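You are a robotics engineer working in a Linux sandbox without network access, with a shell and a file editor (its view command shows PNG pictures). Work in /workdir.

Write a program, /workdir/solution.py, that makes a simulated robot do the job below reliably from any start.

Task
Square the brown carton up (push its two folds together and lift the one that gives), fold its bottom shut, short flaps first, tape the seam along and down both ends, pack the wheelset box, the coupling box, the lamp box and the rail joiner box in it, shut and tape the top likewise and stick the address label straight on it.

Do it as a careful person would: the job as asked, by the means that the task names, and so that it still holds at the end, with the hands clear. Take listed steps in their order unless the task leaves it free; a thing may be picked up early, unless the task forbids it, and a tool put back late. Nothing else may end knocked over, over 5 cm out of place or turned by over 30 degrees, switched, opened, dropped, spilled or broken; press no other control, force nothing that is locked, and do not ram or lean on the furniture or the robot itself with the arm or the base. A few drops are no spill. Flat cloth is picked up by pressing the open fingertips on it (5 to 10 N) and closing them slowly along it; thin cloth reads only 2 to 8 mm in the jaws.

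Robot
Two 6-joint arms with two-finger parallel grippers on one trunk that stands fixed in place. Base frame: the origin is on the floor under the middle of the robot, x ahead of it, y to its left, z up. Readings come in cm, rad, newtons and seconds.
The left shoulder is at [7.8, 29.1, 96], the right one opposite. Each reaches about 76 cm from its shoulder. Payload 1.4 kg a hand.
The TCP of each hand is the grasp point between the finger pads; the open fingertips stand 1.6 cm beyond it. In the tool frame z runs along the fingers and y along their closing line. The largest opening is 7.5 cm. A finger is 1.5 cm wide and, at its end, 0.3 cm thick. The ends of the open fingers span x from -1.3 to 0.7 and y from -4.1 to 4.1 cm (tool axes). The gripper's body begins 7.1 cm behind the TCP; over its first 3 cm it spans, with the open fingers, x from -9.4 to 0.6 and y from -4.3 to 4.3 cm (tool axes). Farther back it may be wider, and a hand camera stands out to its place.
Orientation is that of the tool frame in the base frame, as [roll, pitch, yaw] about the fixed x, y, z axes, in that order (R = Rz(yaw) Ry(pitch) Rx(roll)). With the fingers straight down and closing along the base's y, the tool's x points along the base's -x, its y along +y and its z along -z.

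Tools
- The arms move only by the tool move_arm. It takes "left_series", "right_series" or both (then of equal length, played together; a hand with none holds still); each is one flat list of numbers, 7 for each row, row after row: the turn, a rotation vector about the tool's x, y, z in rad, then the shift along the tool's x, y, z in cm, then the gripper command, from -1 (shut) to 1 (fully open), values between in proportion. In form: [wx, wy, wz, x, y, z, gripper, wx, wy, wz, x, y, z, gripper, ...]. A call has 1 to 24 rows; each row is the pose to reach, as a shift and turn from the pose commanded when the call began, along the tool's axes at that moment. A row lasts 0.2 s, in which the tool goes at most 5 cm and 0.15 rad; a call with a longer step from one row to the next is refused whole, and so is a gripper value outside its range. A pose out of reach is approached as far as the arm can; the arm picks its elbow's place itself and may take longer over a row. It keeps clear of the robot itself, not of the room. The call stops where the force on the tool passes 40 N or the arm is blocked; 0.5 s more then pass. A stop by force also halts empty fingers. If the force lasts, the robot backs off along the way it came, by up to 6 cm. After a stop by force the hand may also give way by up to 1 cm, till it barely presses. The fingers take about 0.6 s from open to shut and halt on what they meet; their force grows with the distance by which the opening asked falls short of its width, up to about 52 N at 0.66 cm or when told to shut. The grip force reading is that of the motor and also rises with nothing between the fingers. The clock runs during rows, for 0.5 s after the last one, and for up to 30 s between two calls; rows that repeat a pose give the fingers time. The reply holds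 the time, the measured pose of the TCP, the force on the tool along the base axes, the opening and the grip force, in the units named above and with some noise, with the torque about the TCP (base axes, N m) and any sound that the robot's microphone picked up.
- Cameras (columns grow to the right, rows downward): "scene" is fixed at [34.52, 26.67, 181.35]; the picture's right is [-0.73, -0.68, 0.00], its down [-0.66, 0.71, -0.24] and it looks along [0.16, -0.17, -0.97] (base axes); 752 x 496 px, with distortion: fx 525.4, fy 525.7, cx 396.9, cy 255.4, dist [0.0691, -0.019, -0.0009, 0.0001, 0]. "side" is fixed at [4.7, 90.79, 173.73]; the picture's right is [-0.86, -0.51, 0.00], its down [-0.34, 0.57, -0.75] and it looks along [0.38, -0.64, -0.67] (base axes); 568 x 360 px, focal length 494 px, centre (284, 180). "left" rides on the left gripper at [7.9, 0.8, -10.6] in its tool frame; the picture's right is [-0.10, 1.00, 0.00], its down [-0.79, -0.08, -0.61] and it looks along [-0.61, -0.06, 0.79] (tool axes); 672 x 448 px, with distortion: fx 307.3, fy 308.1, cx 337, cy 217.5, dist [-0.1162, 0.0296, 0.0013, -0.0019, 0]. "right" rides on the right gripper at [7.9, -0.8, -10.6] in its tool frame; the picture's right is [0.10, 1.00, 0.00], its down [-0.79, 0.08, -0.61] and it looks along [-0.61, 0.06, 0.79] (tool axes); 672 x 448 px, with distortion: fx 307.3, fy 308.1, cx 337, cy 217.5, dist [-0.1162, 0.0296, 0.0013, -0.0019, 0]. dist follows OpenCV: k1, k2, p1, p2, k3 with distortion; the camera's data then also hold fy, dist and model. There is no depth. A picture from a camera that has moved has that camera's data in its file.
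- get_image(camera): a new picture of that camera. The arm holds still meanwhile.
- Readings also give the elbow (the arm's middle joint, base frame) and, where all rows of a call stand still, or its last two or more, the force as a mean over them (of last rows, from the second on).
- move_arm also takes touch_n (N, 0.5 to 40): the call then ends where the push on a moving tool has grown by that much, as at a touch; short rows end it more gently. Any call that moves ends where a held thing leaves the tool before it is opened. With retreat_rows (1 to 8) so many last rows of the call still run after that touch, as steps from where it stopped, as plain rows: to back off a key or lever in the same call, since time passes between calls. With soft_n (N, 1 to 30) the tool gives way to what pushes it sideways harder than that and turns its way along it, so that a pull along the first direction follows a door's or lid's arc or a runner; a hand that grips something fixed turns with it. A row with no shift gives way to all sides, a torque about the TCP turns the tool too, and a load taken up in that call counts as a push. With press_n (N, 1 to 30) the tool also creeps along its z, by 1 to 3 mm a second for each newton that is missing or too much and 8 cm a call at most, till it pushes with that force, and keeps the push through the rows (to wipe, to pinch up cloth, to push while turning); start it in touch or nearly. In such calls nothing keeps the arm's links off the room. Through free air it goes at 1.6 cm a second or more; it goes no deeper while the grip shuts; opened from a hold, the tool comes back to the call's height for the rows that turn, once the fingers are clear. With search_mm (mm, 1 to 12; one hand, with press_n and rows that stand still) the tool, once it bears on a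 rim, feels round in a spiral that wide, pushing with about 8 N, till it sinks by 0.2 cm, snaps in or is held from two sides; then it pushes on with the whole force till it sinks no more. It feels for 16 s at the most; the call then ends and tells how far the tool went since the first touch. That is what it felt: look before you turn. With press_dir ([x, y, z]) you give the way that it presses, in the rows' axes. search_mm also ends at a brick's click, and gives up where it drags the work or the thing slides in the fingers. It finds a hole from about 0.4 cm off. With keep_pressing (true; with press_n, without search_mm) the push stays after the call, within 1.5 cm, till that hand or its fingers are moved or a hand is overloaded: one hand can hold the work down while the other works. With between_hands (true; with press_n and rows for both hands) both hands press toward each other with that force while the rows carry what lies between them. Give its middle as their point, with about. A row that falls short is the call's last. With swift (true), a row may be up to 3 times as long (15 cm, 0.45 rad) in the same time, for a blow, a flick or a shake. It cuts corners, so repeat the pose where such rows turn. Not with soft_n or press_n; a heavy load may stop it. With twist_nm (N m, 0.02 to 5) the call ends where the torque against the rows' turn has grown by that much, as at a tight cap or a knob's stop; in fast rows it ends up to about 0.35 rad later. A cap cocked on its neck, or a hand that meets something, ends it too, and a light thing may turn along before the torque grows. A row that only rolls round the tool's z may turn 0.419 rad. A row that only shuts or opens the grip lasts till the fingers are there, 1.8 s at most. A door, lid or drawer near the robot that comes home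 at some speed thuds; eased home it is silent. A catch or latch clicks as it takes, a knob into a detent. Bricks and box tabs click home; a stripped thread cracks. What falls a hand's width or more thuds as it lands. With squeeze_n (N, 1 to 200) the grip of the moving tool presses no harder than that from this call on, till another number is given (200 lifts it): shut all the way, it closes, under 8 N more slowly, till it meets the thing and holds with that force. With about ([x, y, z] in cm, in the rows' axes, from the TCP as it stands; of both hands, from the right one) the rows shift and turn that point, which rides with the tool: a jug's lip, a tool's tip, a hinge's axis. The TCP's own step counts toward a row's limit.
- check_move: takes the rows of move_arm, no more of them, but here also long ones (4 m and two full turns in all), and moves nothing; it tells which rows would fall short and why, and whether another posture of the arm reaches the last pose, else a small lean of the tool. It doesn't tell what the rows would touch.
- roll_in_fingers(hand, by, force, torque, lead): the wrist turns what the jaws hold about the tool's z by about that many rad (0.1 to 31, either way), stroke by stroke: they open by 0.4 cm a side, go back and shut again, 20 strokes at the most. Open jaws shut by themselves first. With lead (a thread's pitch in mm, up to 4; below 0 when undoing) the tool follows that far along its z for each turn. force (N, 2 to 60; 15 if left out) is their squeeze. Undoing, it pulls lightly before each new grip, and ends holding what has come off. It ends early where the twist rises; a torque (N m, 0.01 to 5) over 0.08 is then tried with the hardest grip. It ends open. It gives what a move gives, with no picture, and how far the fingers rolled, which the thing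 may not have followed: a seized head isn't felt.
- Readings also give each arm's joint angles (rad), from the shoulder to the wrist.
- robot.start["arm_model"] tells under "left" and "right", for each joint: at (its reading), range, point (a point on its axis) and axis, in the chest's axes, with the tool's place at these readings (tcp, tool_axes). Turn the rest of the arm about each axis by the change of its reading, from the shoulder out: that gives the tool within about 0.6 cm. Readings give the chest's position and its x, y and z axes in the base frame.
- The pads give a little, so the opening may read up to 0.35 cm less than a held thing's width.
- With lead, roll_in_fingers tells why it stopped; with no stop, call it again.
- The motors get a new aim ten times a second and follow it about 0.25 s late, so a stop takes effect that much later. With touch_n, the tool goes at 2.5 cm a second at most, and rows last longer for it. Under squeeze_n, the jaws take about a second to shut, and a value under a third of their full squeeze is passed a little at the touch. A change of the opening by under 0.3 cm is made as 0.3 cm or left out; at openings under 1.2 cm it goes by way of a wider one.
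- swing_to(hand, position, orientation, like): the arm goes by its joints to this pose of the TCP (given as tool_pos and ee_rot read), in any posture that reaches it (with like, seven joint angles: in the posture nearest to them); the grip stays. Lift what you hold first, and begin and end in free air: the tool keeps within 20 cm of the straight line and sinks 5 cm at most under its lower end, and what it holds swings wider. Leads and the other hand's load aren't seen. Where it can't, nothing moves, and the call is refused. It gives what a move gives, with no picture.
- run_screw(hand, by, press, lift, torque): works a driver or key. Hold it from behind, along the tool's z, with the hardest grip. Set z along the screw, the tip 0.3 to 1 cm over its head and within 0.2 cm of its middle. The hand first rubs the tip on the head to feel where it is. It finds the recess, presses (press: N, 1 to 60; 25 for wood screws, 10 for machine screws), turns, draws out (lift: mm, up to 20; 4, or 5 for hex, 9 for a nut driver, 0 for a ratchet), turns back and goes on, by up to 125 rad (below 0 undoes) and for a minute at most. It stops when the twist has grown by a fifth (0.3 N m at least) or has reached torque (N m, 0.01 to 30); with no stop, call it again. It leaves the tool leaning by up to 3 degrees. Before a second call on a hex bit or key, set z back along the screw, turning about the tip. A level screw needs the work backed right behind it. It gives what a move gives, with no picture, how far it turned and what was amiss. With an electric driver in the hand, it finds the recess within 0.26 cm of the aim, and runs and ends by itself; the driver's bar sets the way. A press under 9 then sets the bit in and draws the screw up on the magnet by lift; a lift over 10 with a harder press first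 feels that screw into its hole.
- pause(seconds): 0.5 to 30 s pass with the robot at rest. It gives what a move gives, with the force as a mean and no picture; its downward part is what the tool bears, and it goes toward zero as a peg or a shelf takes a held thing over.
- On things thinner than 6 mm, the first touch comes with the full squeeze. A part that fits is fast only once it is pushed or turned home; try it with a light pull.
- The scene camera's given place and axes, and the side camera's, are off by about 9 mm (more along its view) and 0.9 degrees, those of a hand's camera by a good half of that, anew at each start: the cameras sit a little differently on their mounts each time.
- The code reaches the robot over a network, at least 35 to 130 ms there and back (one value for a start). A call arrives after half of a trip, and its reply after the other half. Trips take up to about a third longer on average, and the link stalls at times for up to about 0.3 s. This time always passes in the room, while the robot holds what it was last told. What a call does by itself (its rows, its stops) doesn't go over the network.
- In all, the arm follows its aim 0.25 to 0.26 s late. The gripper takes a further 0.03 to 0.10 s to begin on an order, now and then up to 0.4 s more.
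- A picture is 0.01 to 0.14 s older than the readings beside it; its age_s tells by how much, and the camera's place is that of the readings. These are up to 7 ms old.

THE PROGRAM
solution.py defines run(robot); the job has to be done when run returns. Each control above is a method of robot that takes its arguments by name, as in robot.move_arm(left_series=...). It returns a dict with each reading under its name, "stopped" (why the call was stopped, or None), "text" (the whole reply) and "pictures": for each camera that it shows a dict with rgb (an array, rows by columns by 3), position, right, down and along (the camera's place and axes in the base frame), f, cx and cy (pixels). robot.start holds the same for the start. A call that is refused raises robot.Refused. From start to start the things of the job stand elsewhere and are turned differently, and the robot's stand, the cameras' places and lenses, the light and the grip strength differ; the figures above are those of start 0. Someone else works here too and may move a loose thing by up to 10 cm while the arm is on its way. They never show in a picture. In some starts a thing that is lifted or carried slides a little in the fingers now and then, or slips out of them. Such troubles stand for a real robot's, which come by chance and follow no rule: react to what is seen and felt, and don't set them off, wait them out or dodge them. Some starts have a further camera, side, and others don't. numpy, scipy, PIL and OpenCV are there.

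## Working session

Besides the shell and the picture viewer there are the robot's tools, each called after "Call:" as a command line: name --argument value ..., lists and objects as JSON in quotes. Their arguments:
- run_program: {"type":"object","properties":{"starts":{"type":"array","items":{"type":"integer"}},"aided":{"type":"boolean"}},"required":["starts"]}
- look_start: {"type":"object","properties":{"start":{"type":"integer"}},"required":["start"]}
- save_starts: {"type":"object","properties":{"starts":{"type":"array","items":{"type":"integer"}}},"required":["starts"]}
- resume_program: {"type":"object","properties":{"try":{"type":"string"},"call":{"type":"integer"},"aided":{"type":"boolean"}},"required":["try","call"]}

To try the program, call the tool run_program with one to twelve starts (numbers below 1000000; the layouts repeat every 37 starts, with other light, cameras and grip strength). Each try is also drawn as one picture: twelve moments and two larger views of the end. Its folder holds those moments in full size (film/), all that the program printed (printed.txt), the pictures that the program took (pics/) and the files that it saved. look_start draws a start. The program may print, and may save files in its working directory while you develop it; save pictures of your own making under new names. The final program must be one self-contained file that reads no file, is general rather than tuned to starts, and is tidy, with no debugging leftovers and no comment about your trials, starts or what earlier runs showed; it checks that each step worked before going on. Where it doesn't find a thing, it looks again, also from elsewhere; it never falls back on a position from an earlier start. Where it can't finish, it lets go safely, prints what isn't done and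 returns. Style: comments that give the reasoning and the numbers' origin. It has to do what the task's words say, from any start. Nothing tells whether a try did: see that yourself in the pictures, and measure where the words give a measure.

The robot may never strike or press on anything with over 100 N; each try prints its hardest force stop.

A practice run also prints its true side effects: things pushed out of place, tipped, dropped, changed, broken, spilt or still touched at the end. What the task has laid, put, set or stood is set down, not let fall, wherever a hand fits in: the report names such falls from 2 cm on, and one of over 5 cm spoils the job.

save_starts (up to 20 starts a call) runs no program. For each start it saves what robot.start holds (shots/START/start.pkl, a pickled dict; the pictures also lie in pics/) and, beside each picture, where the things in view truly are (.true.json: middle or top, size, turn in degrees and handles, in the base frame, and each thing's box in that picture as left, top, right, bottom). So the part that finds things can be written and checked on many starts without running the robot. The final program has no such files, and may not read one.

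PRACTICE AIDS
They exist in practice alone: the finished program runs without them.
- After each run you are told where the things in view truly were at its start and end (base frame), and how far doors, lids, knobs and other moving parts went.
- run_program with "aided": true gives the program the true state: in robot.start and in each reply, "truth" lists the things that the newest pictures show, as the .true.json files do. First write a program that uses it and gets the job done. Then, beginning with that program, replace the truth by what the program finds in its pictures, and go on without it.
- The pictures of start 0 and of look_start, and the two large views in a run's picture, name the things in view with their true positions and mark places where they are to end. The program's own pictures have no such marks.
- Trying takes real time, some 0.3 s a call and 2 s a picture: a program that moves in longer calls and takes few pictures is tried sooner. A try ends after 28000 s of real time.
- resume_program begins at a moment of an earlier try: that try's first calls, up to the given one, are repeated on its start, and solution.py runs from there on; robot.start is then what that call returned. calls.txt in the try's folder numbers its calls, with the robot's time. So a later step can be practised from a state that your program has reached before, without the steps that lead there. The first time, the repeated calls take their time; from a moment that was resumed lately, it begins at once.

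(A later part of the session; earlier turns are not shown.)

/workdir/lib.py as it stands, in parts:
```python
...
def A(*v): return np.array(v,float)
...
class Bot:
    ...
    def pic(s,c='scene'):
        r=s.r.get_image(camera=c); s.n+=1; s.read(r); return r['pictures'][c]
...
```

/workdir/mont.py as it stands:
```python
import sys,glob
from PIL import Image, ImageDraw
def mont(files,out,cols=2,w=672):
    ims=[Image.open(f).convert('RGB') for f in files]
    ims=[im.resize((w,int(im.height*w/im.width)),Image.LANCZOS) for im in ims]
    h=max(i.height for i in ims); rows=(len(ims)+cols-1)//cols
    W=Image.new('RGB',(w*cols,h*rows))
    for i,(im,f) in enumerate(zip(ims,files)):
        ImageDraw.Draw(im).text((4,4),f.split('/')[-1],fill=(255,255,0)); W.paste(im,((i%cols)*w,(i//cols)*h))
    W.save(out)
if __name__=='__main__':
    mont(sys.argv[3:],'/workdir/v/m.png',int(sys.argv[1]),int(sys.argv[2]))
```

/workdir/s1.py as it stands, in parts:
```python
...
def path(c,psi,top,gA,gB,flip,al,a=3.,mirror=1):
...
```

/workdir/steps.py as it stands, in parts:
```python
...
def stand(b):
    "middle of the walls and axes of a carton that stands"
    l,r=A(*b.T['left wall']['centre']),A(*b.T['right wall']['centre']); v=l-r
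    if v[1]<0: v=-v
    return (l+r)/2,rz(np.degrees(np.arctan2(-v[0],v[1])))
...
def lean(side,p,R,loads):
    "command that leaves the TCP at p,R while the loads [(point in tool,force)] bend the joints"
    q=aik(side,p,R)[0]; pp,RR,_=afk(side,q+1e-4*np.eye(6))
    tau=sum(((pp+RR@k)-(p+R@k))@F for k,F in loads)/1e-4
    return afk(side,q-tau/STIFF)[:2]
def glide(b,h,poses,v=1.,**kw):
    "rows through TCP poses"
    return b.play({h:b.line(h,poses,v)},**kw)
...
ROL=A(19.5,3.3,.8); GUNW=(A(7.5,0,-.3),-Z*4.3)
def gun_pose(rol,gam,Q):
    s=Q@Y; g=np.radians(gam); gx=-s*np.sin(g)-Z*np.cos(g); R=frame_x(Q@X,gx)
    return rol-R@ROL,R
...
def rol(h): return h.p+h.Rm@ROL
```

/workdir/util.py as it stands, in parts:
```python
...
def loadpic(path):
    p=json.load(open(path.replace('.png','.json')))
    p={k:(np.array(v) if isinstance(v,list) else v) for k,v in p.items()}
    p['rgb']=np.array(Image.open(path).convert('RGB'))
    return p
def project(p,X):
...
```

```bash
cd /workdir; cat lib.py; cat steps.py
```

```text
import numpy as np, pickle, os
from kin import *
X,Y,Z=np.eye(3)
np.set_printoptions(precision=2,suppress=True,linewidth=200)
def A(*v): return np.array(v,float)
def rz(d): return rv(Z*np.radians(d))
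def ry(d): return rv(Y*np.radians(d))
def rx(d): return rv(X*np.radians(d))
DOWN=frame_x(-Z,-X)
def aim(az,tilt,roll=0):
    "fingers tilted from straight down toward azimuth az; roll about the vertical before tilting"
    return rz(az)@ry(-tilt)@rz(roll)@DOWN
class Hand:
    def __init__(s,name,kin): s.name=name; s.kin=kin; s.g=1.; s.keep=False; s.side=1 if name=='left' else -1
class Bot:
    def __init__(s,robot):
        s.r=robot; st=robot.start
        if 'arm_model' in st: model=(st['arm_model'],st['chest position'])
        else: model=pickle.load(open('/workdir/model.pkl','rb'))
        pickle.dump(model,open('/workdir/model.pkl','wb'))
        s.L=Hand('left',Kin(model[0]['left'],np.array(model[1]))); s.R=Hand('right',Kin(model[0]['right'],np.array(model[1])))
        s.n=0; s.T={}; s.verbose=True
        if 'left_tool_pos' not in st: st=robot.pause(seconds=.5); s.n+=1
        s.read(st)
        for h in (s.L,s.R): s.sync(h); h.g=1. if h.w>7.2 else -1.
        s.mem={}
        if 'arm_model' not in robot.start or robot.start['t']>0:
            d=pickle.load(open(s.near(),'rb')); s.n=d['n']; s.mem=d['mem']; s.T={**d['T'],**s.T}
            for h in (s.L,s.R): h.cp,h.cR,h.g=d[h.name]
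    def key(s): return '/workdir/states/'+'_'.join(str(x) for x in [s.t,*s.L.p,*s.R.p])+'.pkl'
    def near(s):
        v=np.r_[s.t*.2,s.L.p,s.R.p]
        def dist(f):
            a=np.array([float(x) for x in f[:-4].split('_')]); a[0]*=.2
            return np.linalg.norm(a-v)-1e-9*(os.path.getmtime('/workdir/states/'+f)-1.79e9)
        f=min(os.listdir('/workdir/states'),key=dist)
        if dist(f)>.3: print('STATE FAR',dist(f))
        return '/workdir/states/'+f
    def dump(s): pickle.dump(dict(n=s.n,mem=s.mem,T=s.T,**{h.name:(h.cp,h.cR,h.g) for h in (s.L,s.R)}),open(s.key(),'wb'))
    def read(s,r):
        s.last=r
        for t in r.get('truth',{}).get('things',[]) if isinstance(r.get('truth'),dict) else r.get('truth',[]): s.T[t['name'].replace('brown carton ','')]=t
        if 'left_tool_pos' not in r: return
        s.t=r['t']
        for h in (s.L,s.R):
            n=h.name
            h.p=np.array(r[n+'_tool_pos']); h.Rm=Rot.from_euler('xyz',r[n+'_ee_rot']).as_matrix()
            h.q=np.array(r[n+'_joint angles'])[J]; h.F=np.array(r[n+'_ft_force']); h.M=np.array(r[n+'_ft_torque']); h.w=r[n+'_gripper_width']; h.gf=r[n+'_grasp_force']
    def sync(s,h): h.cp,h.cR=h.p.copy(),h.Rm.copy()
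    def play(s,rows,**kw):
        "rows: {hand:[(p,R,g)]}"
        n=max(len(v) for v in rows.values())
        rows={h:v+[v[-1]]*(n-len(v)) for h,v in rows.items()}
        for i in range(0,n,24):
            ser={}
            for h,v in rows.items():
                ser[h.name+'_series']=[float(x) for p,R,g in v[i:i+24] for x in (*lg(h.cR.T@R),*(h.cR.T@(p-h.cp)),g)]
            r=s.r.move_arm(**ser,**kw); s.n+=1; s.read(r)
            odd=[l for l in r['text'].split('\n') if not l.startswith(('t:','left_','right_','chest')) and 'joints allow' not in l]
            short=any('out of reach' in l for l in odd)
            for h,v in rows.items():
                h.cp,h.cR,h.g=v[i:i+24][-1]; h.keep=kw.get('keep_pressing',False)
                if 'press_n' in kw: h.cp=h.p.copy()
                elif not r['stopped'] and not short:
                    with open('/workdir/v/log.bin','ab') as f: pickle.dump((h.side,h.cp,h.cR,h.p,h.Rm,h.q,h.F,h.M),f)
                if s.verbose: print(f'#{s.n} t{r["t"]} {h.name[0]} cmd{h.cp} err{h.p-h.cp} {np.degrees(lg(h.Rm@h.cR.T)).round(1)} F{h.F} w{h.w} gf{h.gf}')
                if r['stopped'] or any('out of reach' in l and l.startswith(h.name) for l in odd): s.sync(h)
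            if r['stopped']:
                for h in (s.L,s.R):
                    if not h.keep: s.sync(h)
            s.dump()
            odd=[l[:130] for l in odd if not l.startswith(('stopped','stops so far'))]
            if odd and odd[0][:22]!=getattr(s,'odd',0): print('   !!',odd); s.odd=odd[0][:22]
            if r['stopped']: 
                if 'touch_n' not in kw: print('   stopped',r['stopped'][:75])
                return r
        return r
    def line(s,h,pts,v=4.,w=.13,g=None):
        g=h.g if g is None else g
        out=[]; p0,R0=h.cp,h.cR
        for p,R in pts:
            p=np.array(p,float); R=R0 if R is None else R
            d=lg(R0.T@R); n=int(max(np.linalg.norm(p-p0)/v,np.linalg.norm(d)/w))+1
            out+=[(p0+(p-p0)*i/n,R0@rv(d*i/n),g) for i in range(1,n+1)]
            p0,R0=p,R
        return out
    def go(s,h,p,R=None,v=4.,g=None,**kw): return s.play({h:s.line(h,[(p,R)],v,g=g)},**kw)
    def jrows(s,h,p,R,g=None):
        g=h.g if g is None else g
        q0,e=h.kin.ik(h.cp,h.cR,h.q); q1,e=h.kin.ik(np.array(p,float),R,q0)
        if e>.1: q1,e=h.kin.best(p,R)
        if e>.1: print('   UNREACHABLE',h.name,p,e,q1)
        n=2
        while True:
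            P=[h.kin.fk(q0+(q1-q0)*i/n) for i in range(n+1)]
            if all(np.linalg.norm(a[0]-b[0])<4.5 and np.linalg.norm(lg(a[1].T@b[1]))<.135 for a,b in zip(P,P[1:])): break
            n+=1
        return [(a,b,g) for a,b in P[1:]]
    def jgo(s,h,p,R,g=None): return s.play({h:s.jrows(h,p,R,g)})
    def fix(s,h,p,R=None,n=2,tol=.15):
        p=np.array(p,float)
        for _ in range(n):
            if np.linalg.norm(p-h.p)<tol: break
            s.play({h:[(h.cp+p-h.p,h.cR if R is None else R@h.Rm.T@h.cR,h.g)]})
    def grip(s,h,g,n=3,**kw): return s.play({h:[(h.cp,h.cR,g)]*n},**kw)
    def pause(s,t): s.read(s.r.pause(seconds=t)); s.n+=1
    def pic(s,c='scene'):
        r=s.r.get_image(camera=c); s.n+=1; s.read(r); return r['pictures'][c]
    def state(s):
        c=s.T.get('brown carton')
        print('   CARTON',c and (c['centre'],c['yaw'],c['tilt']),{k.replace('bottom flap','B').replace('top flap','T').replace(' wall','W'):v['now'] for k,v in s.T.items() if 'now' in v})

def tcp(tip,R): return np.array(tip)-1.6*R[:,2]
def tip(h): return h.p+1.6*h.Rm[:,2]
from lib import *
from aik import aik
from plan import *
from geo import dense,cloud,boxd,pts,aims,grid
class Fail(Exception): pass
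def st(b,tag):
    L,R=b.L,b.R; c=b.T['left wall']
    print(b.n,tag,'F',L.F.round(0),R.F.round(0),c['pivot'],A(*c['axis']),' '.join(k.replace(' bottom flap','B').replace(' top flap','T').replace(' wall','W')+'%.0f'%v['now'] for k,v in sorted(b.T.items()) if 'now' in v and abs(v['now'])>1.5 and k not in('back wall','right wall')))
def flat(b):
    w=b.T['left wall']; d=-A(*w['axis']); Q=rz(np.degrees(np.arctan2(d[1],d[0])))
    c=A(*w['pivot'])+Q@Y*(14.5*np.cos(np.radians(w['now']))-10.5); c[2]=80
    return c,Q
def tgo(b,h,p,R=None,**kw):
    R=h.cR if R is None else R
    return b.go(h,tcp(p,R),R,**kw)
def both(b,rows,v=2,**kw):
    "rows {hand:[(tip,R)]} equal length waypoints, synchronised"
    out={h:[] for h in rows}; last={h:(h.cp+1.6*h.cR[:,2],h.cR) for h in rows}
    for k in range(len(next(iter(rows.values())))):
        n=max(int(max(np.linalg.norm(w[k][0]-last[h][0])/v,np.linalg.norm(lg(last[h][1].T@w[k][1]))/.12))+1 for h,w in rows.items())
        for h,w in rows.items():
            (p0,R0),(p1,R1)=last[h],w[k]
            for i in range(1,n+1):
                Rr=R0@rv(lg(R0.T@R1)*i/n); out[h].append((tcp(p0+(p1-p0)*i/n,Rr),Rr,h.g))
            last[h]=w[k]
    return b.play(out,**kw)
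def obstacles(b):
    T=b.T; O=[(A(100,0,60),np.eye(3),A(72,200,20)),(A(78,15,100),np.eye(3),A(8,25,20))]
    O+=[(A(56,-17.5,80),np.eye(3),A(16,7.5,5)),(A(69,-17.5,80),np.eye(3),A(7,6,9.2))]
    return O+list(b.mem.get('obs',{}).values())
def jboth(b,d,g=None):
    "travel, one arm after the other"
    for order in (list(d),list(d)[::-1]):
        q={h:aik(h.side,h.cp,h.cR)[0] for h in (b.L,b.R)}; plan=[]
        for h in order:
            o=b.R if h is b.L else b.L; p,Rr=d[h]; q1,m,_=aik(h.side,tcp(p,Rr),Rr); gg=h.g if g is None else g
            if m<0: print('   UNREACHABLE',h.name,p,m,q1)
            P,rad=shape(o.side,q[o],o.w); path=rrt(h.side,q[h],q1,max(h.w,3.75*(gg+1)),obstacles(b),(P,rad+.5),b.mem.get('held',{}).get(h.name))
            if path is None: break
            plan.append((h,path_rows(h.side,path,gg))); q[h]=q1
        else: break
    else: raise Fail('no way')
    for h,rows in plan:
        if b.play({h:rows})['stopped']: raise Fail('travel')
def obs(b,n,c,R,half): b.mem.setdefault('obs',{})[n]=(A(*c),R,A(*half))
def gun_obs(b):
    g=b.T['red tape gun']; obs(b,'gun',g['centre'],rz(g['yaw']),A(*g['size'])/2)
def park_gun(b):
    L,R=b.L,b.R; b.pic('scene')
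    jboth(b,{L:(A(40,42,95),aim(0,15,0))},1); b.pic('left')
    g=b.T['red tape gun']; H=A(*g['handles'][0]); G=rz(g['yaw']); b.mem['home']=(H,G)
    b.go(L,H+Z*6,G@DOWN); b.go(L,H-Z*.5); b.grip(L,-1)
    P=A(46,46,82.5); b.go(L,P,rz(101)@DOWN); b.grip(L,1); b.go(L,P+Z*8); b.pic('left'); gun_obs(b)
def drag(b,c1,Q1):
    L,R=b.L,b.R; c,Q=flat(b)
    P={L:(A(-2,3,1),aim(0,15,0)),R:(A(-2,-17,1.2),aim(40,20,-20))}
    jboth(b,{h:(c+Q@p+Z*8,Q@Rr) for h,(p,Rr) in P.items()},-1)
    both(b,{h:[(c+Q@p+Z*.5,Q@Rr),(c+Q@p-Z*.6,Q@Rr)] for h,(p,Rr) in P.items()}); st(b,'pressed')
    both(b,{h:[(c1+Q1@p-Z*.6,Q1@Rr)] for h,(p,Rr) in P.items()},v=1); st(b,'dragged')
    both(b,{h:[(c1+Q1@p+Z*6,Q1@Rr)] for h,(p,Rr) in P.items()})
def turn(b,P0,psi,path,sq=.7,spin=20):
    "P0 middle of the pinch axis; path [(P,psi,hand turn)]"
    L,R=b.L,b.R; O={L:aim(-65,70,90),R:aim(72,70,-90)}
    def at(P,ps,th,w,up=0):
        out={}
        for h in O:
            Rr=rz(ps)@ry(th)@O[h]; out[h]=(P+rz(ps)@Y*h.side*w/2-Rr@A(.7,0,0)+Z*up,Rr)
        return out
    def run(W,**kw): both(b,{h:[w[h] for w in W] for h in O},**kw)
    def width(ps): return (tip(L)+L.Rm[:,0]*.7-tip(R)-R.Rm[:,0]*.7)@rz(ps)@Y
    jboth(b,at(P0,psi,0,27,1),-1)
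    run([at(P0,psi,0,24),at(P0,psi,0,21.3)],v=.7); w=width(psi); st(b,'pinch %.2f'%w); print(tip(L),tip(R))
    w=min(w,22.2)-sq
    run([at(P0,psi,0,w)],v=.7)
    for P,ps,th in path:
        run([at(P,ps,th,w)],v=1); st(b,'path %.2f'%width(ps))
    run([at(P,ps,th,w+2.5),at(P,ps,th,w+7)],v=1); st(b,'let go')
def servo(b,goal,n=1):
    "goal {hand:(tip,R,push vector cm)}: command = goal + push, with the measured error across the push taken off"
    for _ in range(n):
        rows={}
        for h,(p,R,u) in goal.items():
            ct=h.cp+1.6*h.cR[:,2]; k=unit(u) if np.linalg.norm(u)>0 else u
            t=ct+p-tip(h); t=t+k*((p+u-t)@k); Rc=R@h.Rm.T@h.cR
            rows[h]=[(t,Rc)]
        both(b,rows,v=1.)
def place(b,h,p,R,n=2,tol=.06):
    tgo(b,h,p,R,v=1)
    for _ in range(n):
        if np.linalg.norm(tip(h)-p)<tol: break
        tgo(b,h,h.cp+1.6*h.cR[:,2]+(p-tip(h))*.8,R)
def crack(b,h0):
    L,R=b.L,b.R; c,Q=flat(b); e=Q@Y; d=Q@X
    RL=Q@rz(15)@ry(-12)@aim(-90,24,90); RR=Q@rz(-12)@ry(-14)@rx(30)@DOWN
    lf=c+10.5*e+d*.3; rf=c-25*e+d*.3
    jboth(b,{L:(lf+e*1.3+Z*2,RL),R:(rf-1.3*e+Z*2,RR)},-1)
    tgo(b,L,lf+e*1.3-Z,v=.5,touch_n=5); L.z0=tip(L); tgo(b,L,L.z0+Z*.2,RL)
    tgo(b,R,rf-1.3*e-Z,v=.5,touch_n=5); R.z0=tip(R); place(b,R,R.z0+Z*h0,RR)
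    b.go(L,tcp(L.z0,RL)+RL[:,2]*.7-Z*.3,RL)
    b.go(R,R.cp+e*3.6,v=.5); r0=tip(R); print('hc',r0[2]-R.z0[2],R.z0,(R.cp-R.p)@e)
    servo(b,{R:(r0+Z*1,RR,e*1.5)})
    for k in np.arange(1.5,7.5,1.15):
        servo(b,{R:(r0+Z*3,RR,e*k)})
        if b.T['left wall']['now']>8: st(b,f'cracked {k}'); return r0,RL,RR
    servo(b,{R:(r0+Z*3,RR,e*1.5)});servo(b,{R:(r0,RR,e*.5)})
    both(b,{R:[(R.z0+Z*.5,RR),(R.z0+Z*3-e,RR)],L:[(L.z0+Z*.5,RL),(L.z0+Z*3+e,RL)]})
def square(b):
    L,R=b.L,b.R
    for h0 in (.65,.8,.5,.65,.8,.5):
        r=crack(b,h0)
        if r: break
    else: raise Fail('shut')
    r0,RL,RR=r; c,Q=flat(b); e=Q@Y; d=Q@X
    B=r0+14.5*e-Z*.5; print('B',B,c-10.5*e)
    def u(t): t=np.radians(t); return -e*np.cos(t)+Z*np.sin(t)
    R1=Q@rz(5)@ry(-32)@rx(32)@DOWN
    def at(t,sq): return (B+u(t)*(14.5-sq),RR@rv(lg(RR.T@R1)*np.clip((t-20)/60,0,1)))
    both(b,{R:[at(20,1.5),at(30,1.2),at(40,1),at(50,.9)]},v=1.2); st(b,'50'); print(tip(R)-at(50,0)[0])
    both(b,{R:[at(60,.8),at(70,.7),at(80,.7)]},v=1.2); st(b,'80'); print(tip(R)-at(80,0)[0])
    both(b,{L:[(L.z0+Z*.5+e,RL),(L.z0+Z*3+e*4,RL)]}); st(b,'left off')
    both(b,{R:[at(90,.7)]},v=1.2); st(b,'90')
    RT=Q@ry(-25)@aim(-90,20,90); T=B+e*8.5+Z*.2; T[2]=80.7
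    obs(b,'carton',c+Z*7.6,Q,(12,11,7.6))
    jboth(b,{L:(T+Z*16.5,RT)})
    tgo(b,L,T+Z*13.8,v=.5); st(b,'on top')
    both(b,{R:[(tip(R)+Z*1.5-e*3,R1)]}); st(b,'right off')
    both(b,{L:[(T+u(t)*13.8,RT) for t in (100,110,120)]},v=1.2); st(b,'120')
    both(b,{L:[(T+u(t)*14.1,RT) for t in (130,136)]},v=1.2); b.pause(10)
    both(b,{L:[(T+u(t)*14.3,RT) for t in (130,120,110,100,88)]},v=1.2); st(b,'90')
    both(b,{L:[(T+Z*18,RT)]}); st(b,'free')
def stand(b):
    "middle of the walls and axes of a carton that stands"
    l,r=A(*b.T['left wall']['centre']),A(*b.T['right wall']['centre']); v=l-r
    if v[1]<0: v=-v
    return (l+r)/2,rz(np.degrees(np.arctan2(-v[0],v[1])))
FING=dense(0); FING=FING[FING[:,2]>-8]
def on_flap(hinge,inward,a,R,r=6.,gap=0.):
    "fingertip place at which the shut fingers just touch the outside of a flap folded by a degrees"
    t=np.radians(a); u=inward*np.sin(t)+Z*np.cos(t); n=-inward*np.cos(t)+Z*np.sin(t)
    P=FING@R.T; mid=R[:,0]*-.3; P=P-mid
    off=np.max(-(P@n)[P@u+r<7.4],initial=0)
    return hinge+u*r+n*(off+.35+gap)-mid,R
def mix(R0,R1,f): return R0@rv(lg(R0.T@R1)*np.clip(f,0,1))
def series(b,W,**kw): return both(b,{h:[w[h] for w in W] for h in W[0]},**kw)
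def short_flaps(b,top=134,dwell=15,start=0):
    L,R=b.L,b.R; c,Q=stand(b); obs(b,'carton',c,Q,(7.6,11,12))
    O0={L:Q@ry(-20)@aim(-90,50,0),R:Q@ry(-12)@aim(90,50,0)}
    O1={L:Q@ry(-20)@aim(-90,24,0),R:Q@ry(-18)@aim(90,26,0)}
    def at(a,r=5.7,gap=0): return {h:on_flap(c+Q@A(.5,h.side*10.4,4.15),-Q@Y*h.side,a,mix(O0[h],O1[h],(a-70)/55),r,gap) for h in O0}
    if not start: jboth(b,at(0,5,3),-1); series(b,[at(0,5,1),at(0,5),at(20,5),at(40,5)],v=.7)
    series(b,[at(a) for a in [*range(60,top,10),top]],v=.7); st(b,'top')
    b.pause(dwell)
    series(b,[at(a) for a in range(top-10,69,-10)]+[at(70,5.7,2)],v=1.5); st(b,'back')
    series(b,[at(30,8,2)]); st(b,'free')
def pinch(b,P0,psi0,path,sq=.7,turn=True):
    "P0 middle of the pinch axis; path [(P,psi,pause)]"
    L,R=b.L,b.R; O={L:aim(-65,70,90),R:aim(72,70,-90)}
    def at(P,ps,w,up=0):
        out={}
        for h in O:
            Rr=rz(ps*(.5 if h is L else .4))@O[h]; out[h]=(P+rz(ps)@Y*h.side*w/2-Rr@A(.7,0,0)+Z*up,Rr)
        return out
    def width(ps): return (tip(L)+L.Rm[:,0]*.7-tip(R)-R.Rm[:,0]*.7)@rz(ps)@Y
    jboth(b,at(P0,psi0,27,1),-1)
    series(b,[at(P0,psi0,24),at(P0,psi0,21.3)],v=.7); w=width(psi0); st(b,'pinch %.2f'%w)
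    w=min(w,22.2)-sq
    series(b,[at(P0,psi0,w)],v=.7); P,ps=P0,psi0
    for P1,ps1,wait in path:
        n=int(abs(ps1-ps)/10)+1
        series(b,[at(P+(P1-P)*i/n,ps+(ps1-ps)*i/n,w) for i in range(1,n+1)],v=1); P,ps=P1,ps1
        if wait: b.pause(wait)
        st(b,'path %.2f'%width(ps))
    series(b,[at(P,ps,w+2.5),at(P,ps,w+7)],v=1); st(b,'let go')
def long_at(b,c,Q):
    L,R=b.L,b.R; O={L:Q@aim(-10,55,0),R:Q@aim(85,65,-30)}
    return lambda a,r=6,gap=0:{h:on_flap(c+Q@A(-h.side*7.25,0,4.6),Q@X*h.side,a,O[h],r,gap) for h in O}
def face(Q,side,sx,az,sg,slope=20,along=.08):
    "pose whose flat finger side presses down and inward on the corner of the long flap sx at the end `side`"
    n=Q@unit(A(-sx*np.tan(np.radians(slope)),-side*along,-1)); d=Q@rz(az)@X; d=unit(d-n*(d@n))
    z=d*np.cos(.21)+n*np.sin(.21); y=sg*(n*np.cos(.21)-d*np.sin(.21)); R=np.column_stack([np.cross(y,z),y,z])
    return R,d*4-n*1.1+R[:,0]*1.2
def gripped(c,Q,sx,a,tilt,r=4.5,y=-7.3,down=0.,end=-1):
    "tip pose of a hand that holds the long flap sx by its corner while the flap stands at a degrees"
    T=Q@ry(-sx*a); return c+Q@A(sx*7.4,0,4.6-down)+T@A(0,-end*y,r),T@aim(-90*end,tilt,0)
def roll_flap(b,c,Q,sx,top=72):
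    R=b.R; G=lambda a,**k:{R:gripped(c,Q,sx,a,80,**k)}
    jboth(b,G(0,y=-13.5),.2); series(b,[G(0)],v=1.5); st(b,'in')
    b.grip(R,-1); st(b,f'grip {R.w}')
    series(b,[G(0,down=1)],v=.6)
    for a in (15,30,50,top):
        series(b,[G(a-8,down=1.2),G(a,down=1.2)],v=.7); st(b,f'{a} {tip(R)-G(a)[R][0]} {np.degrees(lg(R.Rm@R.cR.T)).round()}')
    return G
STIFF=A(250,250,250,11.5,11.5,11)*100
def lean(side,p,R,loads):
    "command that leaves the TCP at p,R while the loads [(point in tool,force)] bend the joints"
    q=aik(side,p,R)[0]; pp,RR,_=afk(side,q+1e-4*np.eye(6))
    tau=sum(((pp+RR@k)-(p+R@k))@F for k,F in loads)/1e-4
    return afk(side,q-tau/STIFF)[:2]
def glide(b,h,poses,v=1.,**kw):
    "rows through TCP poses"
    return b.play({h:b.line(h,poses,v)},**kw)
def paw(Q,az):
    d=Q@rz(az)@X; z=d*np.cos(.21)-Z*np.sin(.21); y=-Z*np.cos(.21)-d*np.sin(.21)
    return np.column_stack([np.cross(y,z),y,z])
ROL=A(19.5,3.3,.8); GUNW=(A(7.5,0,-.3),-Z*4.3)
def gun_pose(rol,gam,Q):
    s=Q@Y; g=np.radians(gam); gx=-s*np.sin(g)-Z*np.cos(g); R=frame_x(Q@X,gx)
    return rol-R@ROL,R
def gun_cloud():
    P=[(x,0,0,2) for x in (-9,-5,-1)]+[(9+4*np.cos(a),-2.45+4*np.sin(a),z,1.6) for a in np.arange(0,6.2,.8) for z in (-1,2.5)]+[(x,y,z,1.4) for x,y in((19.5,3.3),(17,1),(15,2.5)) for z in (-1,2.7)]
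    P=np.array(P); return P[:,:3],P[:,3]
def take_gun(b):
    L=b.L; jboth(b,{L:(A(44,48,92),rz(101+180)@DOWN)},1); b.pic('left'); b.pic('scene')
    g=b.T['red tape gun']; H=A(*g['handles'][0]); G=rz(g['yaw']); P=H+G@X*4-Z*.8; Rr=G@rz(180)@DOWN
    b.go(L,P+Z*6,Rr); b.go(L,P,v=2); b.grip(L,-1); b.mem['park']=(P,Rr)
    glide(b,L,[lean(1,P+Z*u,Rr,[GUNW]) for u in (0,6)],v=1.5)
    b.mem['obs'].pop('gun',0); b.mem['held']={'left':gun_cloud()}
def rol(h): return h.p+h.Rm@ROL
```

```bash
cd /workdir; cat solution.py; cat plan.py; cat aik.py; cat geo.py; cat util.py
```

```text
import sys; sys.path.insert(0,'/workdir')
from steps import *
def run(robot):
    b=Bot(robot); L,R=b.L,b.R; b.verbose=False
    c,Q=stand(b); print(list(b.T))
    def to(y,z,gam,F,x=1.2):
        r=glide(b,L,[lean(1,*gun_pose(c+Q@A(x,y,z),gam,Q),[GUNW,(ROL,Q@A(*F))])],v=.5)
        odd=[l for l in r['text'].split('\n') if not l.startswith(('t:','left','right_','chest'))]
        print(b.n,gam,Q.T@(rol(L)-c),odd,Q.T@L.F,b.T['back bottom flap']['now'],b.T['left wall']['pivot'])
    to(6,9,30,(0,0,0)); to(6,6.2,30,(0,0,3)); to(6,6.1,30,(0,0,11))
    to(8,6.1,33,(0,-2,11)); to(10.5,6.1,38,(0,-2,11)); b.pic('right')
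    to(11.5,5.8,45,(0,1,9)); to(12.1,4.8,50,(0,4,3)); to(12.1,2.5,55,(0,4,2)); to(12.1,0,55,(0,4,2)); b.pic('side'); b.pic('right')
    to(14,-.5,55,(0,0,0)); b.pic('side')
from geo import *
def afk(side,q):
    "q (...,6) -> TCP, R, centres of balls along the arm"
    q=np.asarray(q,float); az=-q[...,0]; o=np.zeros_like(az)
    r=np.stack([np.cos(az),np.sin(az),o],-1); l=np.stack([-np.sin(az),np.cos(az),o],-1)
    def d(a): return r*np.sin(a)[...,None]+Z*np.cos(a)[...,None]
    a2=q[...,1]; a4=a2+q[...,2]; a=a4+q[...,3]
    E=A(6,30*side,96)+2*r+26.4*d(a2); E2=E+6*d(a4-np.pi/2); V=E2+24.5*d(a4); W=V+7.4*d(a)
    t=(q[...,4]-np.pi/2)[...,None]; z=d(a)*np.cos(t)+l*np.sin(t)
    x0=d(a+np.pi/2); k=q[...,5][...,None]; x=x0*np.cos(k)-np.cross(z,x0)*np.sin(k)
    return W+16.63*z+4.4*x,np.stack([x,np.cross(z,x),z],-1),np.stack([E2,E2*.75+V*.25,(E2+V)/2,E2*.25+V*.75,V,W,W-5.5*x0,(V+W)/2-5*x0],-2)
BALL=4.2
def shape(side,q,w):
    p,R,B=afk(side,q); C=np.r_[cloud(w),[[.7,w/2,0],[.7,-w/2,0],[-1.3,w/2,0],[-1.3,-w/2,0]]]
    return np.concatenate([pts(p+1.6*R[...,2],R,C),B],-2),np.r_[np.zeros(len(C)),np.full(B.shape[-2],BALL)]
def rrt(side,q0,q1,w,boxes,other,extra=None,want=2.5,seed=0):
    "joint path q0..q1 clear of boxes and the other arm's balls"
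    rng=np.random.default_rng(seed); Bc,BR,Bh=(np.array(x) for x in zip(*boxes))
    def gaps(q):
        P,rad=shape(side,q,w)
        if extra is not None:
            p,R,_=afk(side,q); P=np.concatenate([P,pts(p,R,extra[0])],-2); rad=np.r_[rad,extra[1]]
        d=np.abs(np.einsum('nkbi,bij->nkbj',P[:,:,None]-Bc,BR))-Bh
        g=(np.linalg.norm(np.maximum(d,0),axis=-1)+np.minimum(d.max(-1),0)-rad[:,None]).min(1)
        go=(np.linalg.norm(P[:,:,None]-other[0],axis=-1)-rad[:,None]-other[1]-1).min((1,2))
        return np.c_[g,go],P
    ge,Pe=gaps(np.array([q0,q1]))
    def free(a,b):
        n=int(np.abs((b-a)*WT).sum()/2.)+1; q=a+(b-a)*np.arange(1,n+1)[:,None]/n
        g,P=gaps(q); far=np.linalg.norm(P[:,None]-Pe,axis=-1).max(-1)
        ok=(g>=np.minimum(want,(ge-.25+.2*far[...,None]).min(1))).all(1)
        return q[:n if ok.all() else ok.argmin()],ok.all()
    lo,hi=np.maximum(LO+.06,[-1.3,-.8,0,-2,0,-3]),np.minimum(HI-.06,[1.3,1.5,2.6,2,4,3])
    path=[q0,q1]
    if not free(q0,q1)[1]:
        trees=[[(q0,None)],[(q1,None)]]
        def grow(T,goal):
            node=min(T,key=lambda n:np.abs((n[0]-goal)*WT).sum()); q,ok=free(node[0],goal)
            if len(q): node=(q[-1],node); T.append(node)
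            return node,ok
        for i in range(1500):
            T,U=trees[i%2],trees[1-i%2]; base=T[rng.integers(len(T))][0]
            a,_=grow(T,np.clip(base+rng.normal(size=6)*rng.choice([3,8])/WT,lo,hi)); c,ok=grow(U,a[0])
            if ok: break
        else: return None
        def chain(n): return [n[0]]+(chain(n[1]) if n[1] else [])
        path=chain(a)[::-1]+chain(c)[1:]
        if i%2: path=path[::-1]
        for _ in range(40):
            i,j=sorted(rng.integers(len(path)-1,size=2))
            if i==j: continue
            a,c=(path[k]+(path[k+1]-path[k])*rng.random() for k in (i,j))
            if free(a,c)[1]: path=path[:i+1]+[a,c]+path[j+1:]
    return path
WT=np.array([45,45,35,24,18,10.])
def path_rows(side,path,g,v=4.):
    q=np.concatenate([a+(b-a)*np.linspace(0,1,40)[:,None] for a,b in zip(path,path[1:])])
    p,R,_=afk(side,q); from scipy.spatial.transform import Rotation as Ro
    step=np.maximum(np.linalg.norm(np.diff(p,axis=0),axis=1)/v,(Ro.from_matrix(R[:-1]).inv()*Ro.from_matrix(R[1:])).magnitude()/.13)
    s=np.r_[0,np.cumsum(step+1e-9)]; u=np.linspace(0,s[-1],int(s[-1])+2)[1:]
    p,R,_=afk(side,np.stack([np.interp(u,s,q[:,k]) for k in range(6)],-1))
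    return [(a,b,g) for a,b in zip(p,R)]
if __name__=='__main__':
    rng=np.random.default_rng(0)
    for i in range(4):
        q=np.array([0,.3,1.5,0,1.57,0])+rng.uniform(-1,1,6)*[1,.5,.8,1.2,1.2,2]
        p,R,B=afk(1,q); print((aik(1,p,R)[0]-q).round(3))
    print(afk(1,[0.449,0.129,1.485,1.525,1.569,0.445]))
import numpy as np
from kin import rv,lg,unit,frame,frame_x
LO=np.array([-2.583,-1.536,.035,-1.536,.035,-2.059]); HI=np.array([3.019,2.059,3.054,1.536,3.107,2.059])
def wrap(a): return (a+np.pi)%(2*np.pi)-np.pi
def aik(side,p,R):
    "side +1 left; p (...,3) R (...,3,3) -> q (...,6), margin (rad, reach shortfall counts), points"
    p=np.asarray(p,float); x,z=R[...,0],R[...,2]
    W=p-16.63*z-4.4*x-np.array([6,30*side,96])
    az=np.arctan2(W[...,1],W[...,0]); c,s=np.cos(az),np.sin(az)
    zr=z[...,0]*c+z[...,1]*s; zl=-z[...,0]*s+z[...,1]*c
    a=np.arctan2(zr,z[...,2]); q6=np.pi/2+np.arcsin(np.clip(zl,-1,1))
    r=np.hypot(W[...,0],W[...,1])-2-7.4*np.sin(a); h=W[...,2]-7.4*np.cos(a)
    D=np.hypot(r,h); l1,l2=26.4,np.hypot(6,24.5); off=np.arctan2(6,24.5)
    ce=(D*D-l1*l1-l2*l2)/(2*l1*l2); e=np.arccos(np.clip(ce,-1,1))
    q2=np.arctan2(r,h)-np.arctan2(l2*np.sin(e),l1+l2*np.cos(e)); q4=e+off; q5=wrap(a-q2-q4)
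    ax=np.stack([-np.cos(a)*c,-np.cos(a)*s,np.sin(a)],-1)
    q7=np.arctan2((np.cross(x,-ax)*z).sum(-1),(x*-ax).sum(-1))
    q=np.stack([-az,q2,q4,q5,q6,q7],-1)
    m=np.minimum(np.minimum(q-LO,HI-q).min(-1),(50.5-D)*.08)
    return q,m,D
if __name__=='__main__':
    from util import *; from kin import *
    k=Kin(load(31)['arm_model']['left'],np.array(load(31)['chest position']))
    rng=np.random.default_rng(0)
    for i in range(5):
        q=np.array([0,.3,1.5,0,1.57,0])+rng.uniform(-1,1,6)*[1,.5,.8,1.2,1.2,2]
        p,R=k.fk(q); print((aik(1,p,R)[0]-q).round(3))
from aik import *
from lib import rx,ry,rz,X,Y,Z,A,aim,DOWN
def cloud(w):
    "points of the hand in the tool frame, relative to the fingertip middle (TCP+1.6z); first the fingers above 2cm"
    P=[]
    for d in (2.5,4.5,6.5,8.6):
        t=.3+1.9*d/8.6
        for x in (.7,-1.3-.94*d,-.3-.47*d):
            for s in (1,-1): P.append((x,s*(w/2+(t if x>-1.3-.94*d else .3*t)),-d))
    for z in (-8.7,-11.7):
        for x in (.6,-4.4,-9.4):
            for y in (-4.3,0,4.3): P.append((x,y,z))
    for x in (7,9.7):
        for y in (-2.3,2.3):
            for z in (-11.5,-15): P.append((x,y,z))
    P+= [(3,0,-13),(5,0,-13)]
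    for z in (-15,-19,-22):
        for a in range(6): P.append((-4.4+3.3*np.cos(a*np.pi/3),3.3*np.sin(a*np.pi/3),z))
    return np.array(P)
def boxd(P,c,R,h):
    d=np.abs((P-c)@R)-h
    return np.linalg.norm(np.maximum(d,0),axis=-1)+np.minimum(d.max(-1),0)
def pts(tip,R,C): return tip[...,None,:]+np.einsum('...ij,kj->...ki',R,C)
def grid(*a): return [x.ravel() for x in np.meshgrid(*a,indexing='ij')]
def aims(az,tilt,roll):
    from scipy.spatial.transform import Rotation as Ro
    return Ro.from_euler('ZYZ',np.c_[az,-tilt,roll],degrees=True).as_matrix()@DOWN
def dense(w):
    "hand cloud with the fingers finely sampled"
    P=[]
    for d in np.arange(0,8.7,.6):
        t=.3+1.9*d/8.6
        for f in (0,.25,.5,1):
            x=.7+(-2-.94*d)*f
            for s in (1,-1): P.append((x,s*(w/2+(t if f<1 else .3*t)),-d))
    return np.r_[np.array(P),cloud(w)[24:]]
import numpy as np, cv2, json, glob, pickle
from PIL import Image
def load(s): return pickle.load(open(f'/workdir/shots/{s}/start.pkl','rb'))
def truth(s):
    T={}
    for f in glob.glob(f'/workdir/shots/{s}/pics/*.true.json'):
        for t in json.load(open(f))['things']: T[t['name']]=t
    return T
def loadpic(path):
    p=json.load(open(path.replace('.png','.json')))
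    p={k:(np.array(v) if isinstance(v,list) else v) for k,v in p.items()}
    p['rgb']=np.array(Image.open(path).convert('RGB'))
    return p
def project(p,X):
    X=np.asarray(X,float)
    d=X-p['position']
    z=d@p['along']; x=d@p['right']/z; y=d@p['down']/z
    k=p.get('dist')
    if k is not None:
        r2=x*x+y*y; g=1+k[0]*r2+k[1]*r2*r2+k[4]*r2**3
        x,y=x*g+2*k[2]*x*y+k[3]*(r2+2*x*x), y*g+k[2]*(r2+2*y*y)+2*k[3]*x*y
    return np.stack([p['f']*x+p['cx'],p.get('fy',p['f'])*y+p['cy']],-1)
def ray(p,uv):
    uv=np.asarray(uv,float)
    xd=(uv[...,0]-p['cx'])/p['f']; yd=(uv[...,1]-p['cy'])/p.get('fy',p['f'])
    x,y=xd,yd
    k=p.get('dist')
    if k is not None:
        for _ in range(20):
            r2=x*x+y*y; g=1+k[0]*r2+k[1]*r2*r2+k[4]*r2**3
            x,y=(xd-2*k[2]*x*y-k[3]*(r2+2*x*x))/g,(yd-k[2]*(r2+2*y*y)-2*k[3]*x*y)/g
    return x[...,None]*p['right']+y[...,None]*p['down']+p['along']
def onz(p,uv,z):
    r=ray(p,uv); return p['position']+r*((z-p['position'][2])/r[...,2])[...,None]
def top(p,z,x0=25,x1=90,y0=-45,y1=70,s=10,grid=True):
    xs=x1-np.arange(int((x1-x0)*s))/s; ys=y1-np.arange(int((y1-y0)*s))/s
    X=np.stack(list(np.meshgrid(xs,ys,indexing='ij'))+[np.full((len(xs),len(ys)),z)],-1)
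    uv=project(p,X).astype(np.float32)
    im=cv2.remap(p['rgb'],uv[...,0],uv[...,1],cv2.INTER_CUBIC)
    if grid:
        for x in range(int(np.ceil(x0/10))*10,int(x1),10):
            r=min(int((x1-x)*s),im.shape[0]-1); im[r,::4]=(0,255,255); cv2.putText(im,str(x),(0,r),0,.45,(0,255,255))
        for y in range(int(np.ceil(y0/10))*10,int(y1),10):
            c=min(int((y1-y)*s),im.shape[1]-1); im[::4,c]=(0,255,255); cv2.putText(im,str(y),(c,12),0,.45,(0,255,255))
    return im
def save(im,name): Image.fromarray(im).save('/workdir/v/'+name+'.png')
```

View /workdir/start0/pics/000_scene.png

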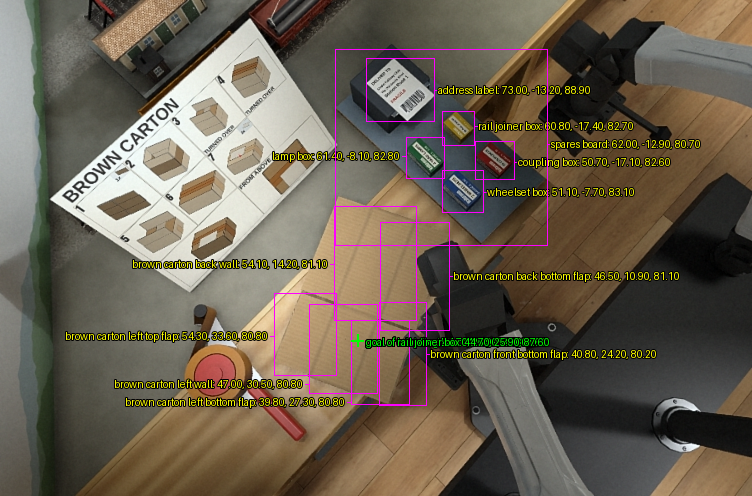

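```bash
cd /workdir; ls runs | tail -14; cat runs/050_start31/printed.txt | tail -20; ls runs/050_start31 runs/050_start31/pics | tail -30; cat last.sh; cat crop.py; nproc; free -g
```

```text
037_start31
038_start31
039_start31
040_start31
041_start31
042_start31
043_start31
044_start31
045_start31
046_start31
047_start31
048_start31
049_start31
050_start31
['brown carton', 'wheelset box', 'inside', 'coupling box', 'lamp box', 'rail joiner box', 'address label', 'spares board', 'back bottom flap', 'right bottom flap', 'front bottom flap', 'left bottom flap', 'back wall', 'label feeder', 'right wall', 'left wall', 'red tape gun', 'left top flap', 'front top flap', 'right top flap', 'back top flap']
116 30 [1.58 6.27 9.42] [] [-2.73 -0.25 -5.7 ] 83.2 [61.7, 22.0, 91.5]
   !! ['heard: rip']
117 30 [1.27 6.23 6.25] ['heard: rip'] [-0.04 -0.22  1.2 ] 89.3 [61.7, 22.0, 91.5]
118 30 [1.28 6.19 5.8 ] [] [0.62 1.11 9.7 ] 89.6 [61.7, 22.0, 91.5]
119 33 [1.36 8.48 5.75] ['heard: rip'] [-0.23 -2.14  7.7 ] 89.8 [61.7, 22.0, 91.5]
120 38 [ 1.36 10.97  5.74] ['heard: rip'] [-0.07 -0.85  5.8 ] 89.8 [61.7, 22.0, 91.5]
122 45 [-0.55 12.39  2.02] [] [ 0.04  0.95 -3.5 ] 89.8 [61.7, 22.0, 91.5]
123 50 [ 0.48 11.98  3.57] [] [-0.2   1.09 -3.6 ] 89.8 [61.7, 22.0, 91.5]
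124 55 [ 0.85 11.97  1.91] [] [ 1.43  4.87 -2.8 ] 89.8 [61.7, 22.0, 91.5]
125 55 [ 0.84 11.98 -0.56] [] [ 0.13  2.84 -3.  ] 89.8 [61.7, 22.0, 91.5]
128 55 [ 1.46 14.11 -0.13] [] [ 0.56 -0.15 -4.  ] 89.8 [61.7, 22.0, 91.5]
runs/050_start31:
calls.txt
film
film.png
pics
printed.txt
solution.py

runs/050_start31/pics:
161_right.json
161_right.png
166_side.json
166_side.png
167_right.json
167_right.png
169_side.json
169_side.png
#!/bin/bash
# montage of last N pictures of the newest run: last.sh N COLS W [pattern]
d=$(ls -d runs/* | tail -1); python3 mont.py $2 $3 $(ls $d/pics/*$4*.png | tail -$1)
import sys,glob; from PIL import Image
# crop.py scale name:x0,y0,x1,y1 ... (names: suffix of a picture in the newest run)
d=sorted(glob.glob('/workdir/runs/*'))[-1]; s=float(sys.argv[1]); ims=[]
for a in sys.argv[2:]:
    n,b=a.split(':'); f=n if '/' in n else sorted(glob.glob(f'{d}/pics/*{n}*.png'))[-1]; b=[int(x) for x in b.split(',')]
    im=Image.open(f).convert('RGB').crop(b); ims.append(im.resize((int(im.width*s),int(im.height*s)),Image.LANCZOS))
m=Image.new('RGB',(sum(i.width for i in ims),max(i.height for i in ims))); x=0
for i in ims: m.paste(i,(x,0)); x+=i.width
m.save('/workdir/v/m.png')
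2
               total        used        free      shared  buff/cache   available
Mem:               3           0           3           0           0           3
Swap:              0           0           0
```

```bash
cd /workdir
cat > solution.py <<'E'
import sys; sys.path.insert(0,'/workdir')
from steps import *
def run(robot):
    b=Bot(robot); L,R=b.L,b.R; b.verbose=False; b.odd='heard: rip'
    c,Q=stand(b)
    def to(y,z,gam,F,x=1.2):
        r=glide(b,L,[lean(1,*gun_pose(c+Q@A(x,y,z),gam,Q),[GUNW,(ROL,Q@A(*F))])],v=.5)
        odd=[l for l in r['text'].split('\n') if not l.startswith(('t:','left','right_','chest'))]
        print(b.n,gam,Q.T@(rol(L)-c),odd,Q.T@L.F,b.T['back bottom flap']['now'],b.T['left wall']['pivot'])
    to(12.1,0,45,(0,4,0)); to(12.3,0,38,(0,4,0)); to(12.6,0,30,(0,4,0)); b.pic('side')
    to(13,-.5,20,(0,3,0)); to(13.2,-1,10,(0,3,0)); b.pic('side')
    to(18,-1,10,(0,0,0)); b.pic('side'); b.pic('scene'); to(24,6,10,(0,0,0)); b.pic('side'); b.pic('scene');b.pic('right')
E
grep -n "" runs/050_start31/calls.txt | sed -n 120,130p | cut -c1-150
```

```text
120:120 245.3 s move_arm
121:121 245.5 s get_image
122:122 247.0 s move_arm
123:123 248.0 s move_arm
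124:124 250.1 s move_arm
125:125 251.9 s move_arm
126:126 252.0 s get_image
127:127 252.2 s get_image
128:128 254.4 s move_arm
129:129 254.6 s get_image
```

Call:
resume_program --try "050_start31" --call 125 --aided true

```text
start 31: the program ran to its end; ended at 271 s after 14 calls; force stops 0; side effects: pk gun is still touched; carton front bottom is still touched; picture: runs/051_start31/film.png
truly, at the start (base frame, cm): brown carton middle [48.0, 20.5, 80.2], turned -90.0 degrees; wheelset box middle [45.0, -12.7, 83.1], turned 0.0 degrees; brown carton inside top [44.0, 20.5, 87.6], turned -90.0 degrees; coupling box middle [44.9, -22.1, 82.6], turned 2.0 degrees; lamp box middle [55.3, -12.7, 82.8], turned -2.0 degrees; rail joiner box middle [55.0, -22.1, 82.7], turned -2.0 degrees; address label middle [67.0, -17.5, 88.9], turned -90.0 degrees; spares board middle [56.0, -17.5, 80.7], turned -90.0 degrees; brown carton back bottom flap middle [39.7, 6.0, 81.1], turned to 0.0 degrees (shut 90.0, open 0.0); brown carton right bottom flap middle [40.1, 2.7, 80.4], turned to -0.0 degrees (shut 90.0, open 0.0); brown carton front bottom flap middle [39.7, 20.5, 80.2], turned to 0.0 degrees (shut 90.0, open 0.0); brown carton left bottom flap middle [40.1, 23.8, 80.8], turned to 0.0 degrees (shut 90.0, open 0.0); brown carton back wall middle [48.0, 6.0, 81.1], turned to 178.0 degrees (shut 90.0, open 0.0); label feeder middle [69.6, -17.5, 85.1], turned -90.0 degrees; brown carton right wall middle [48.0, 2.7, 80.4], turned to 2.0 degrees (shut 90.0, open 0.0); brown carton left wall middle [48.0, 23.8, 80.8], turned to 2.0 degrees (shut 90.0, open 0.0)
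truly, at the end (base frame, cm): brown carton middle [44.7, 15.9, 91.9], turned -106.0 degrees; wheelset box middle [45.0, -12.7, 83.1], turned 0.0 degrees; brown carton inside top [52.0, 13.8, 95.7], turned -106.0 degrees; coupling box middle [44.9, -22.1, 82.6], turned 2.0 degrees; lamp box middle [55.3, -12.7, 82.8], turned -2.0 degrees; rail joiner box middle [55.0, -22.1, 82.7], turned -2.0 degrees; address label middle [67.0, -17.5, 88.9], turned -90.0 degrees; brown carton back bottom flap middle [55.6, 12.8, 96.2], turned to 89.6 degrees (shut 90.0, open 0.0); brown carton right bottom flap middle [50.1, 7.1, 95.9], turned to 90.0 degrees (shut 90.0, open 0.0); brown carton front bottom flap middle [48.4, 14.8, 96.3], turned to 90.3 degrees (shut 90.0, open 0.0); red tape gun middle [57.7, 34.4, 112.8], turned -98.0 degrees; brown carton left bottom flap middle [53.9, 20.5, 95.9], turned to 90.0 degrees (shut 90.0, open 0.0); brown carton back wall middle [59.0, 11.8, 91.5], turned to 90.2 degrees (shut 90.0, open 0.0); brown carton right wall middle [49.0, 3.5, 91.7], turned to 89.8 degrees (shut 90.0, open 0.0); brown carton left wall middle [54.8, 24.1, 91.7], turned to 89.8 degrees (shut 90.0, open 0.0); brown carton right top flap middle [48.8, 3.6, 83.8], turned to 0.3 degrees (shut 90.0, open 0.0)
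truly, parts that move: brown carton back bottom flap turns from 90 (shut) to 0 (open) degrees: 0 at the start, 0 to 89.8 on the way, 89.6 at the end; brown carton right bottom flap turns from 90 (shut) to 0 (open) degrees: -0 at the start, -0 to 90 on the way, 90 at the end; brown carton front bottom flap turns from 90 (shut) to 0 (open) degrees: 0 at the start, 0 to 90.3 on the way, 90.3 at the end; brown carton left bottom flap turns from 90 (shut) to 0 (open) degrees: 0 at the start, 0 to 90 on the way, 90 at the end; brown carton back wall turns from 90 (shut) to 0 (open) degrees: 178 at the start, 90.1 to 178 on the way, 90.2 at the end; brown carton right wall turns from 90 (shut) to 0 (open) degrees: 2 at the start, 2 to 89.9 on the way, 89.8 at the end; brown carton left wall turns from 90 (shut) to 0 (open) degrees: 2 at the start, 2 to 89.9 on the way, 89.8 at the end; brown carton back top flap turns from 90 (shut) to 0 (open) degrees: 18 at the start, 18 to 18.2 on the way, 18.1 at the end
126 45 [ 1.12 11.91  0.02] [] [ 0.56  4.63 -4.5 ] 89.8 [61.7, 22.0, 91.5]
   !! ['heard: snap']
127 38 [ 1.28 11.97  0.26] ['heard: snap'] [ 1.58  4.71 -3.  ] 89.7 [61.7, 21.9, 91.5]
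128 30 [ 1.41 12.28  0.45] [] [ 1.5  5.  -3.4] 89.7 [61.7, 21.9, 91.5]
130 20 [ 2.15 12.78  0.85] [] [ 1.12  3.75 -0.4 ] 89.7 [61.7, 21.9, 91.5]
131 10 [ 3.11 13.45  1.42] [] [0.26 3.5  0.4 ] 89.7 [61.7, 21.9, 91.5]
133 10 [ 1.78 18.3  -0.4 ] [] [-0.61 -0.8  -4.9 ] 89.7 [61.7, 21.9, 91.5]
136 10 [ 1.79 24.36  6.88] [] [-1.94 -1.59 -4.7 ] 89.6 [61.7, 21.9, 91.5]
```

```bash
cd /workdir; ls runs/051_start31/pics/*.png; python3 - <<'E'
from util import *
import glob
for f in sorted(glob.glob('runs/051_start31/pics/*.png')):
    p=loadpic(f); print(f,project(p,[54.8,24.1,92]).round())
E
python3 crop.py 4 side:230,110,400,260 scene:230,200,400,350
```

```text
runs/051_start31/pics/171_side.png
runs/051_start31/pics/174_side.png
runs/051_start31/pics/176_side.png
runs/051_start31/pics/177_scene.png
runs/051_start31/pics/179_side.png
runs/051_start31/pics/180_scene.png
runs/051_start31/pics/181_right.png
runs/051_start31/pics/171_side.png [220. 238.]
runs/051_start31/pics/174_side.png [220. 238.]
runs/051_start31/pics/176_side.png [220. 238.]
runs/051_start31/pics/177_scene.png [202. 295.]
runs/051_start31/pics/179_side.png [220. 238.]
runs/051_start31/pics/180_scene.png [202. 295.]
runs/051_start31/pics/181_right.png [414. 216.]
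```

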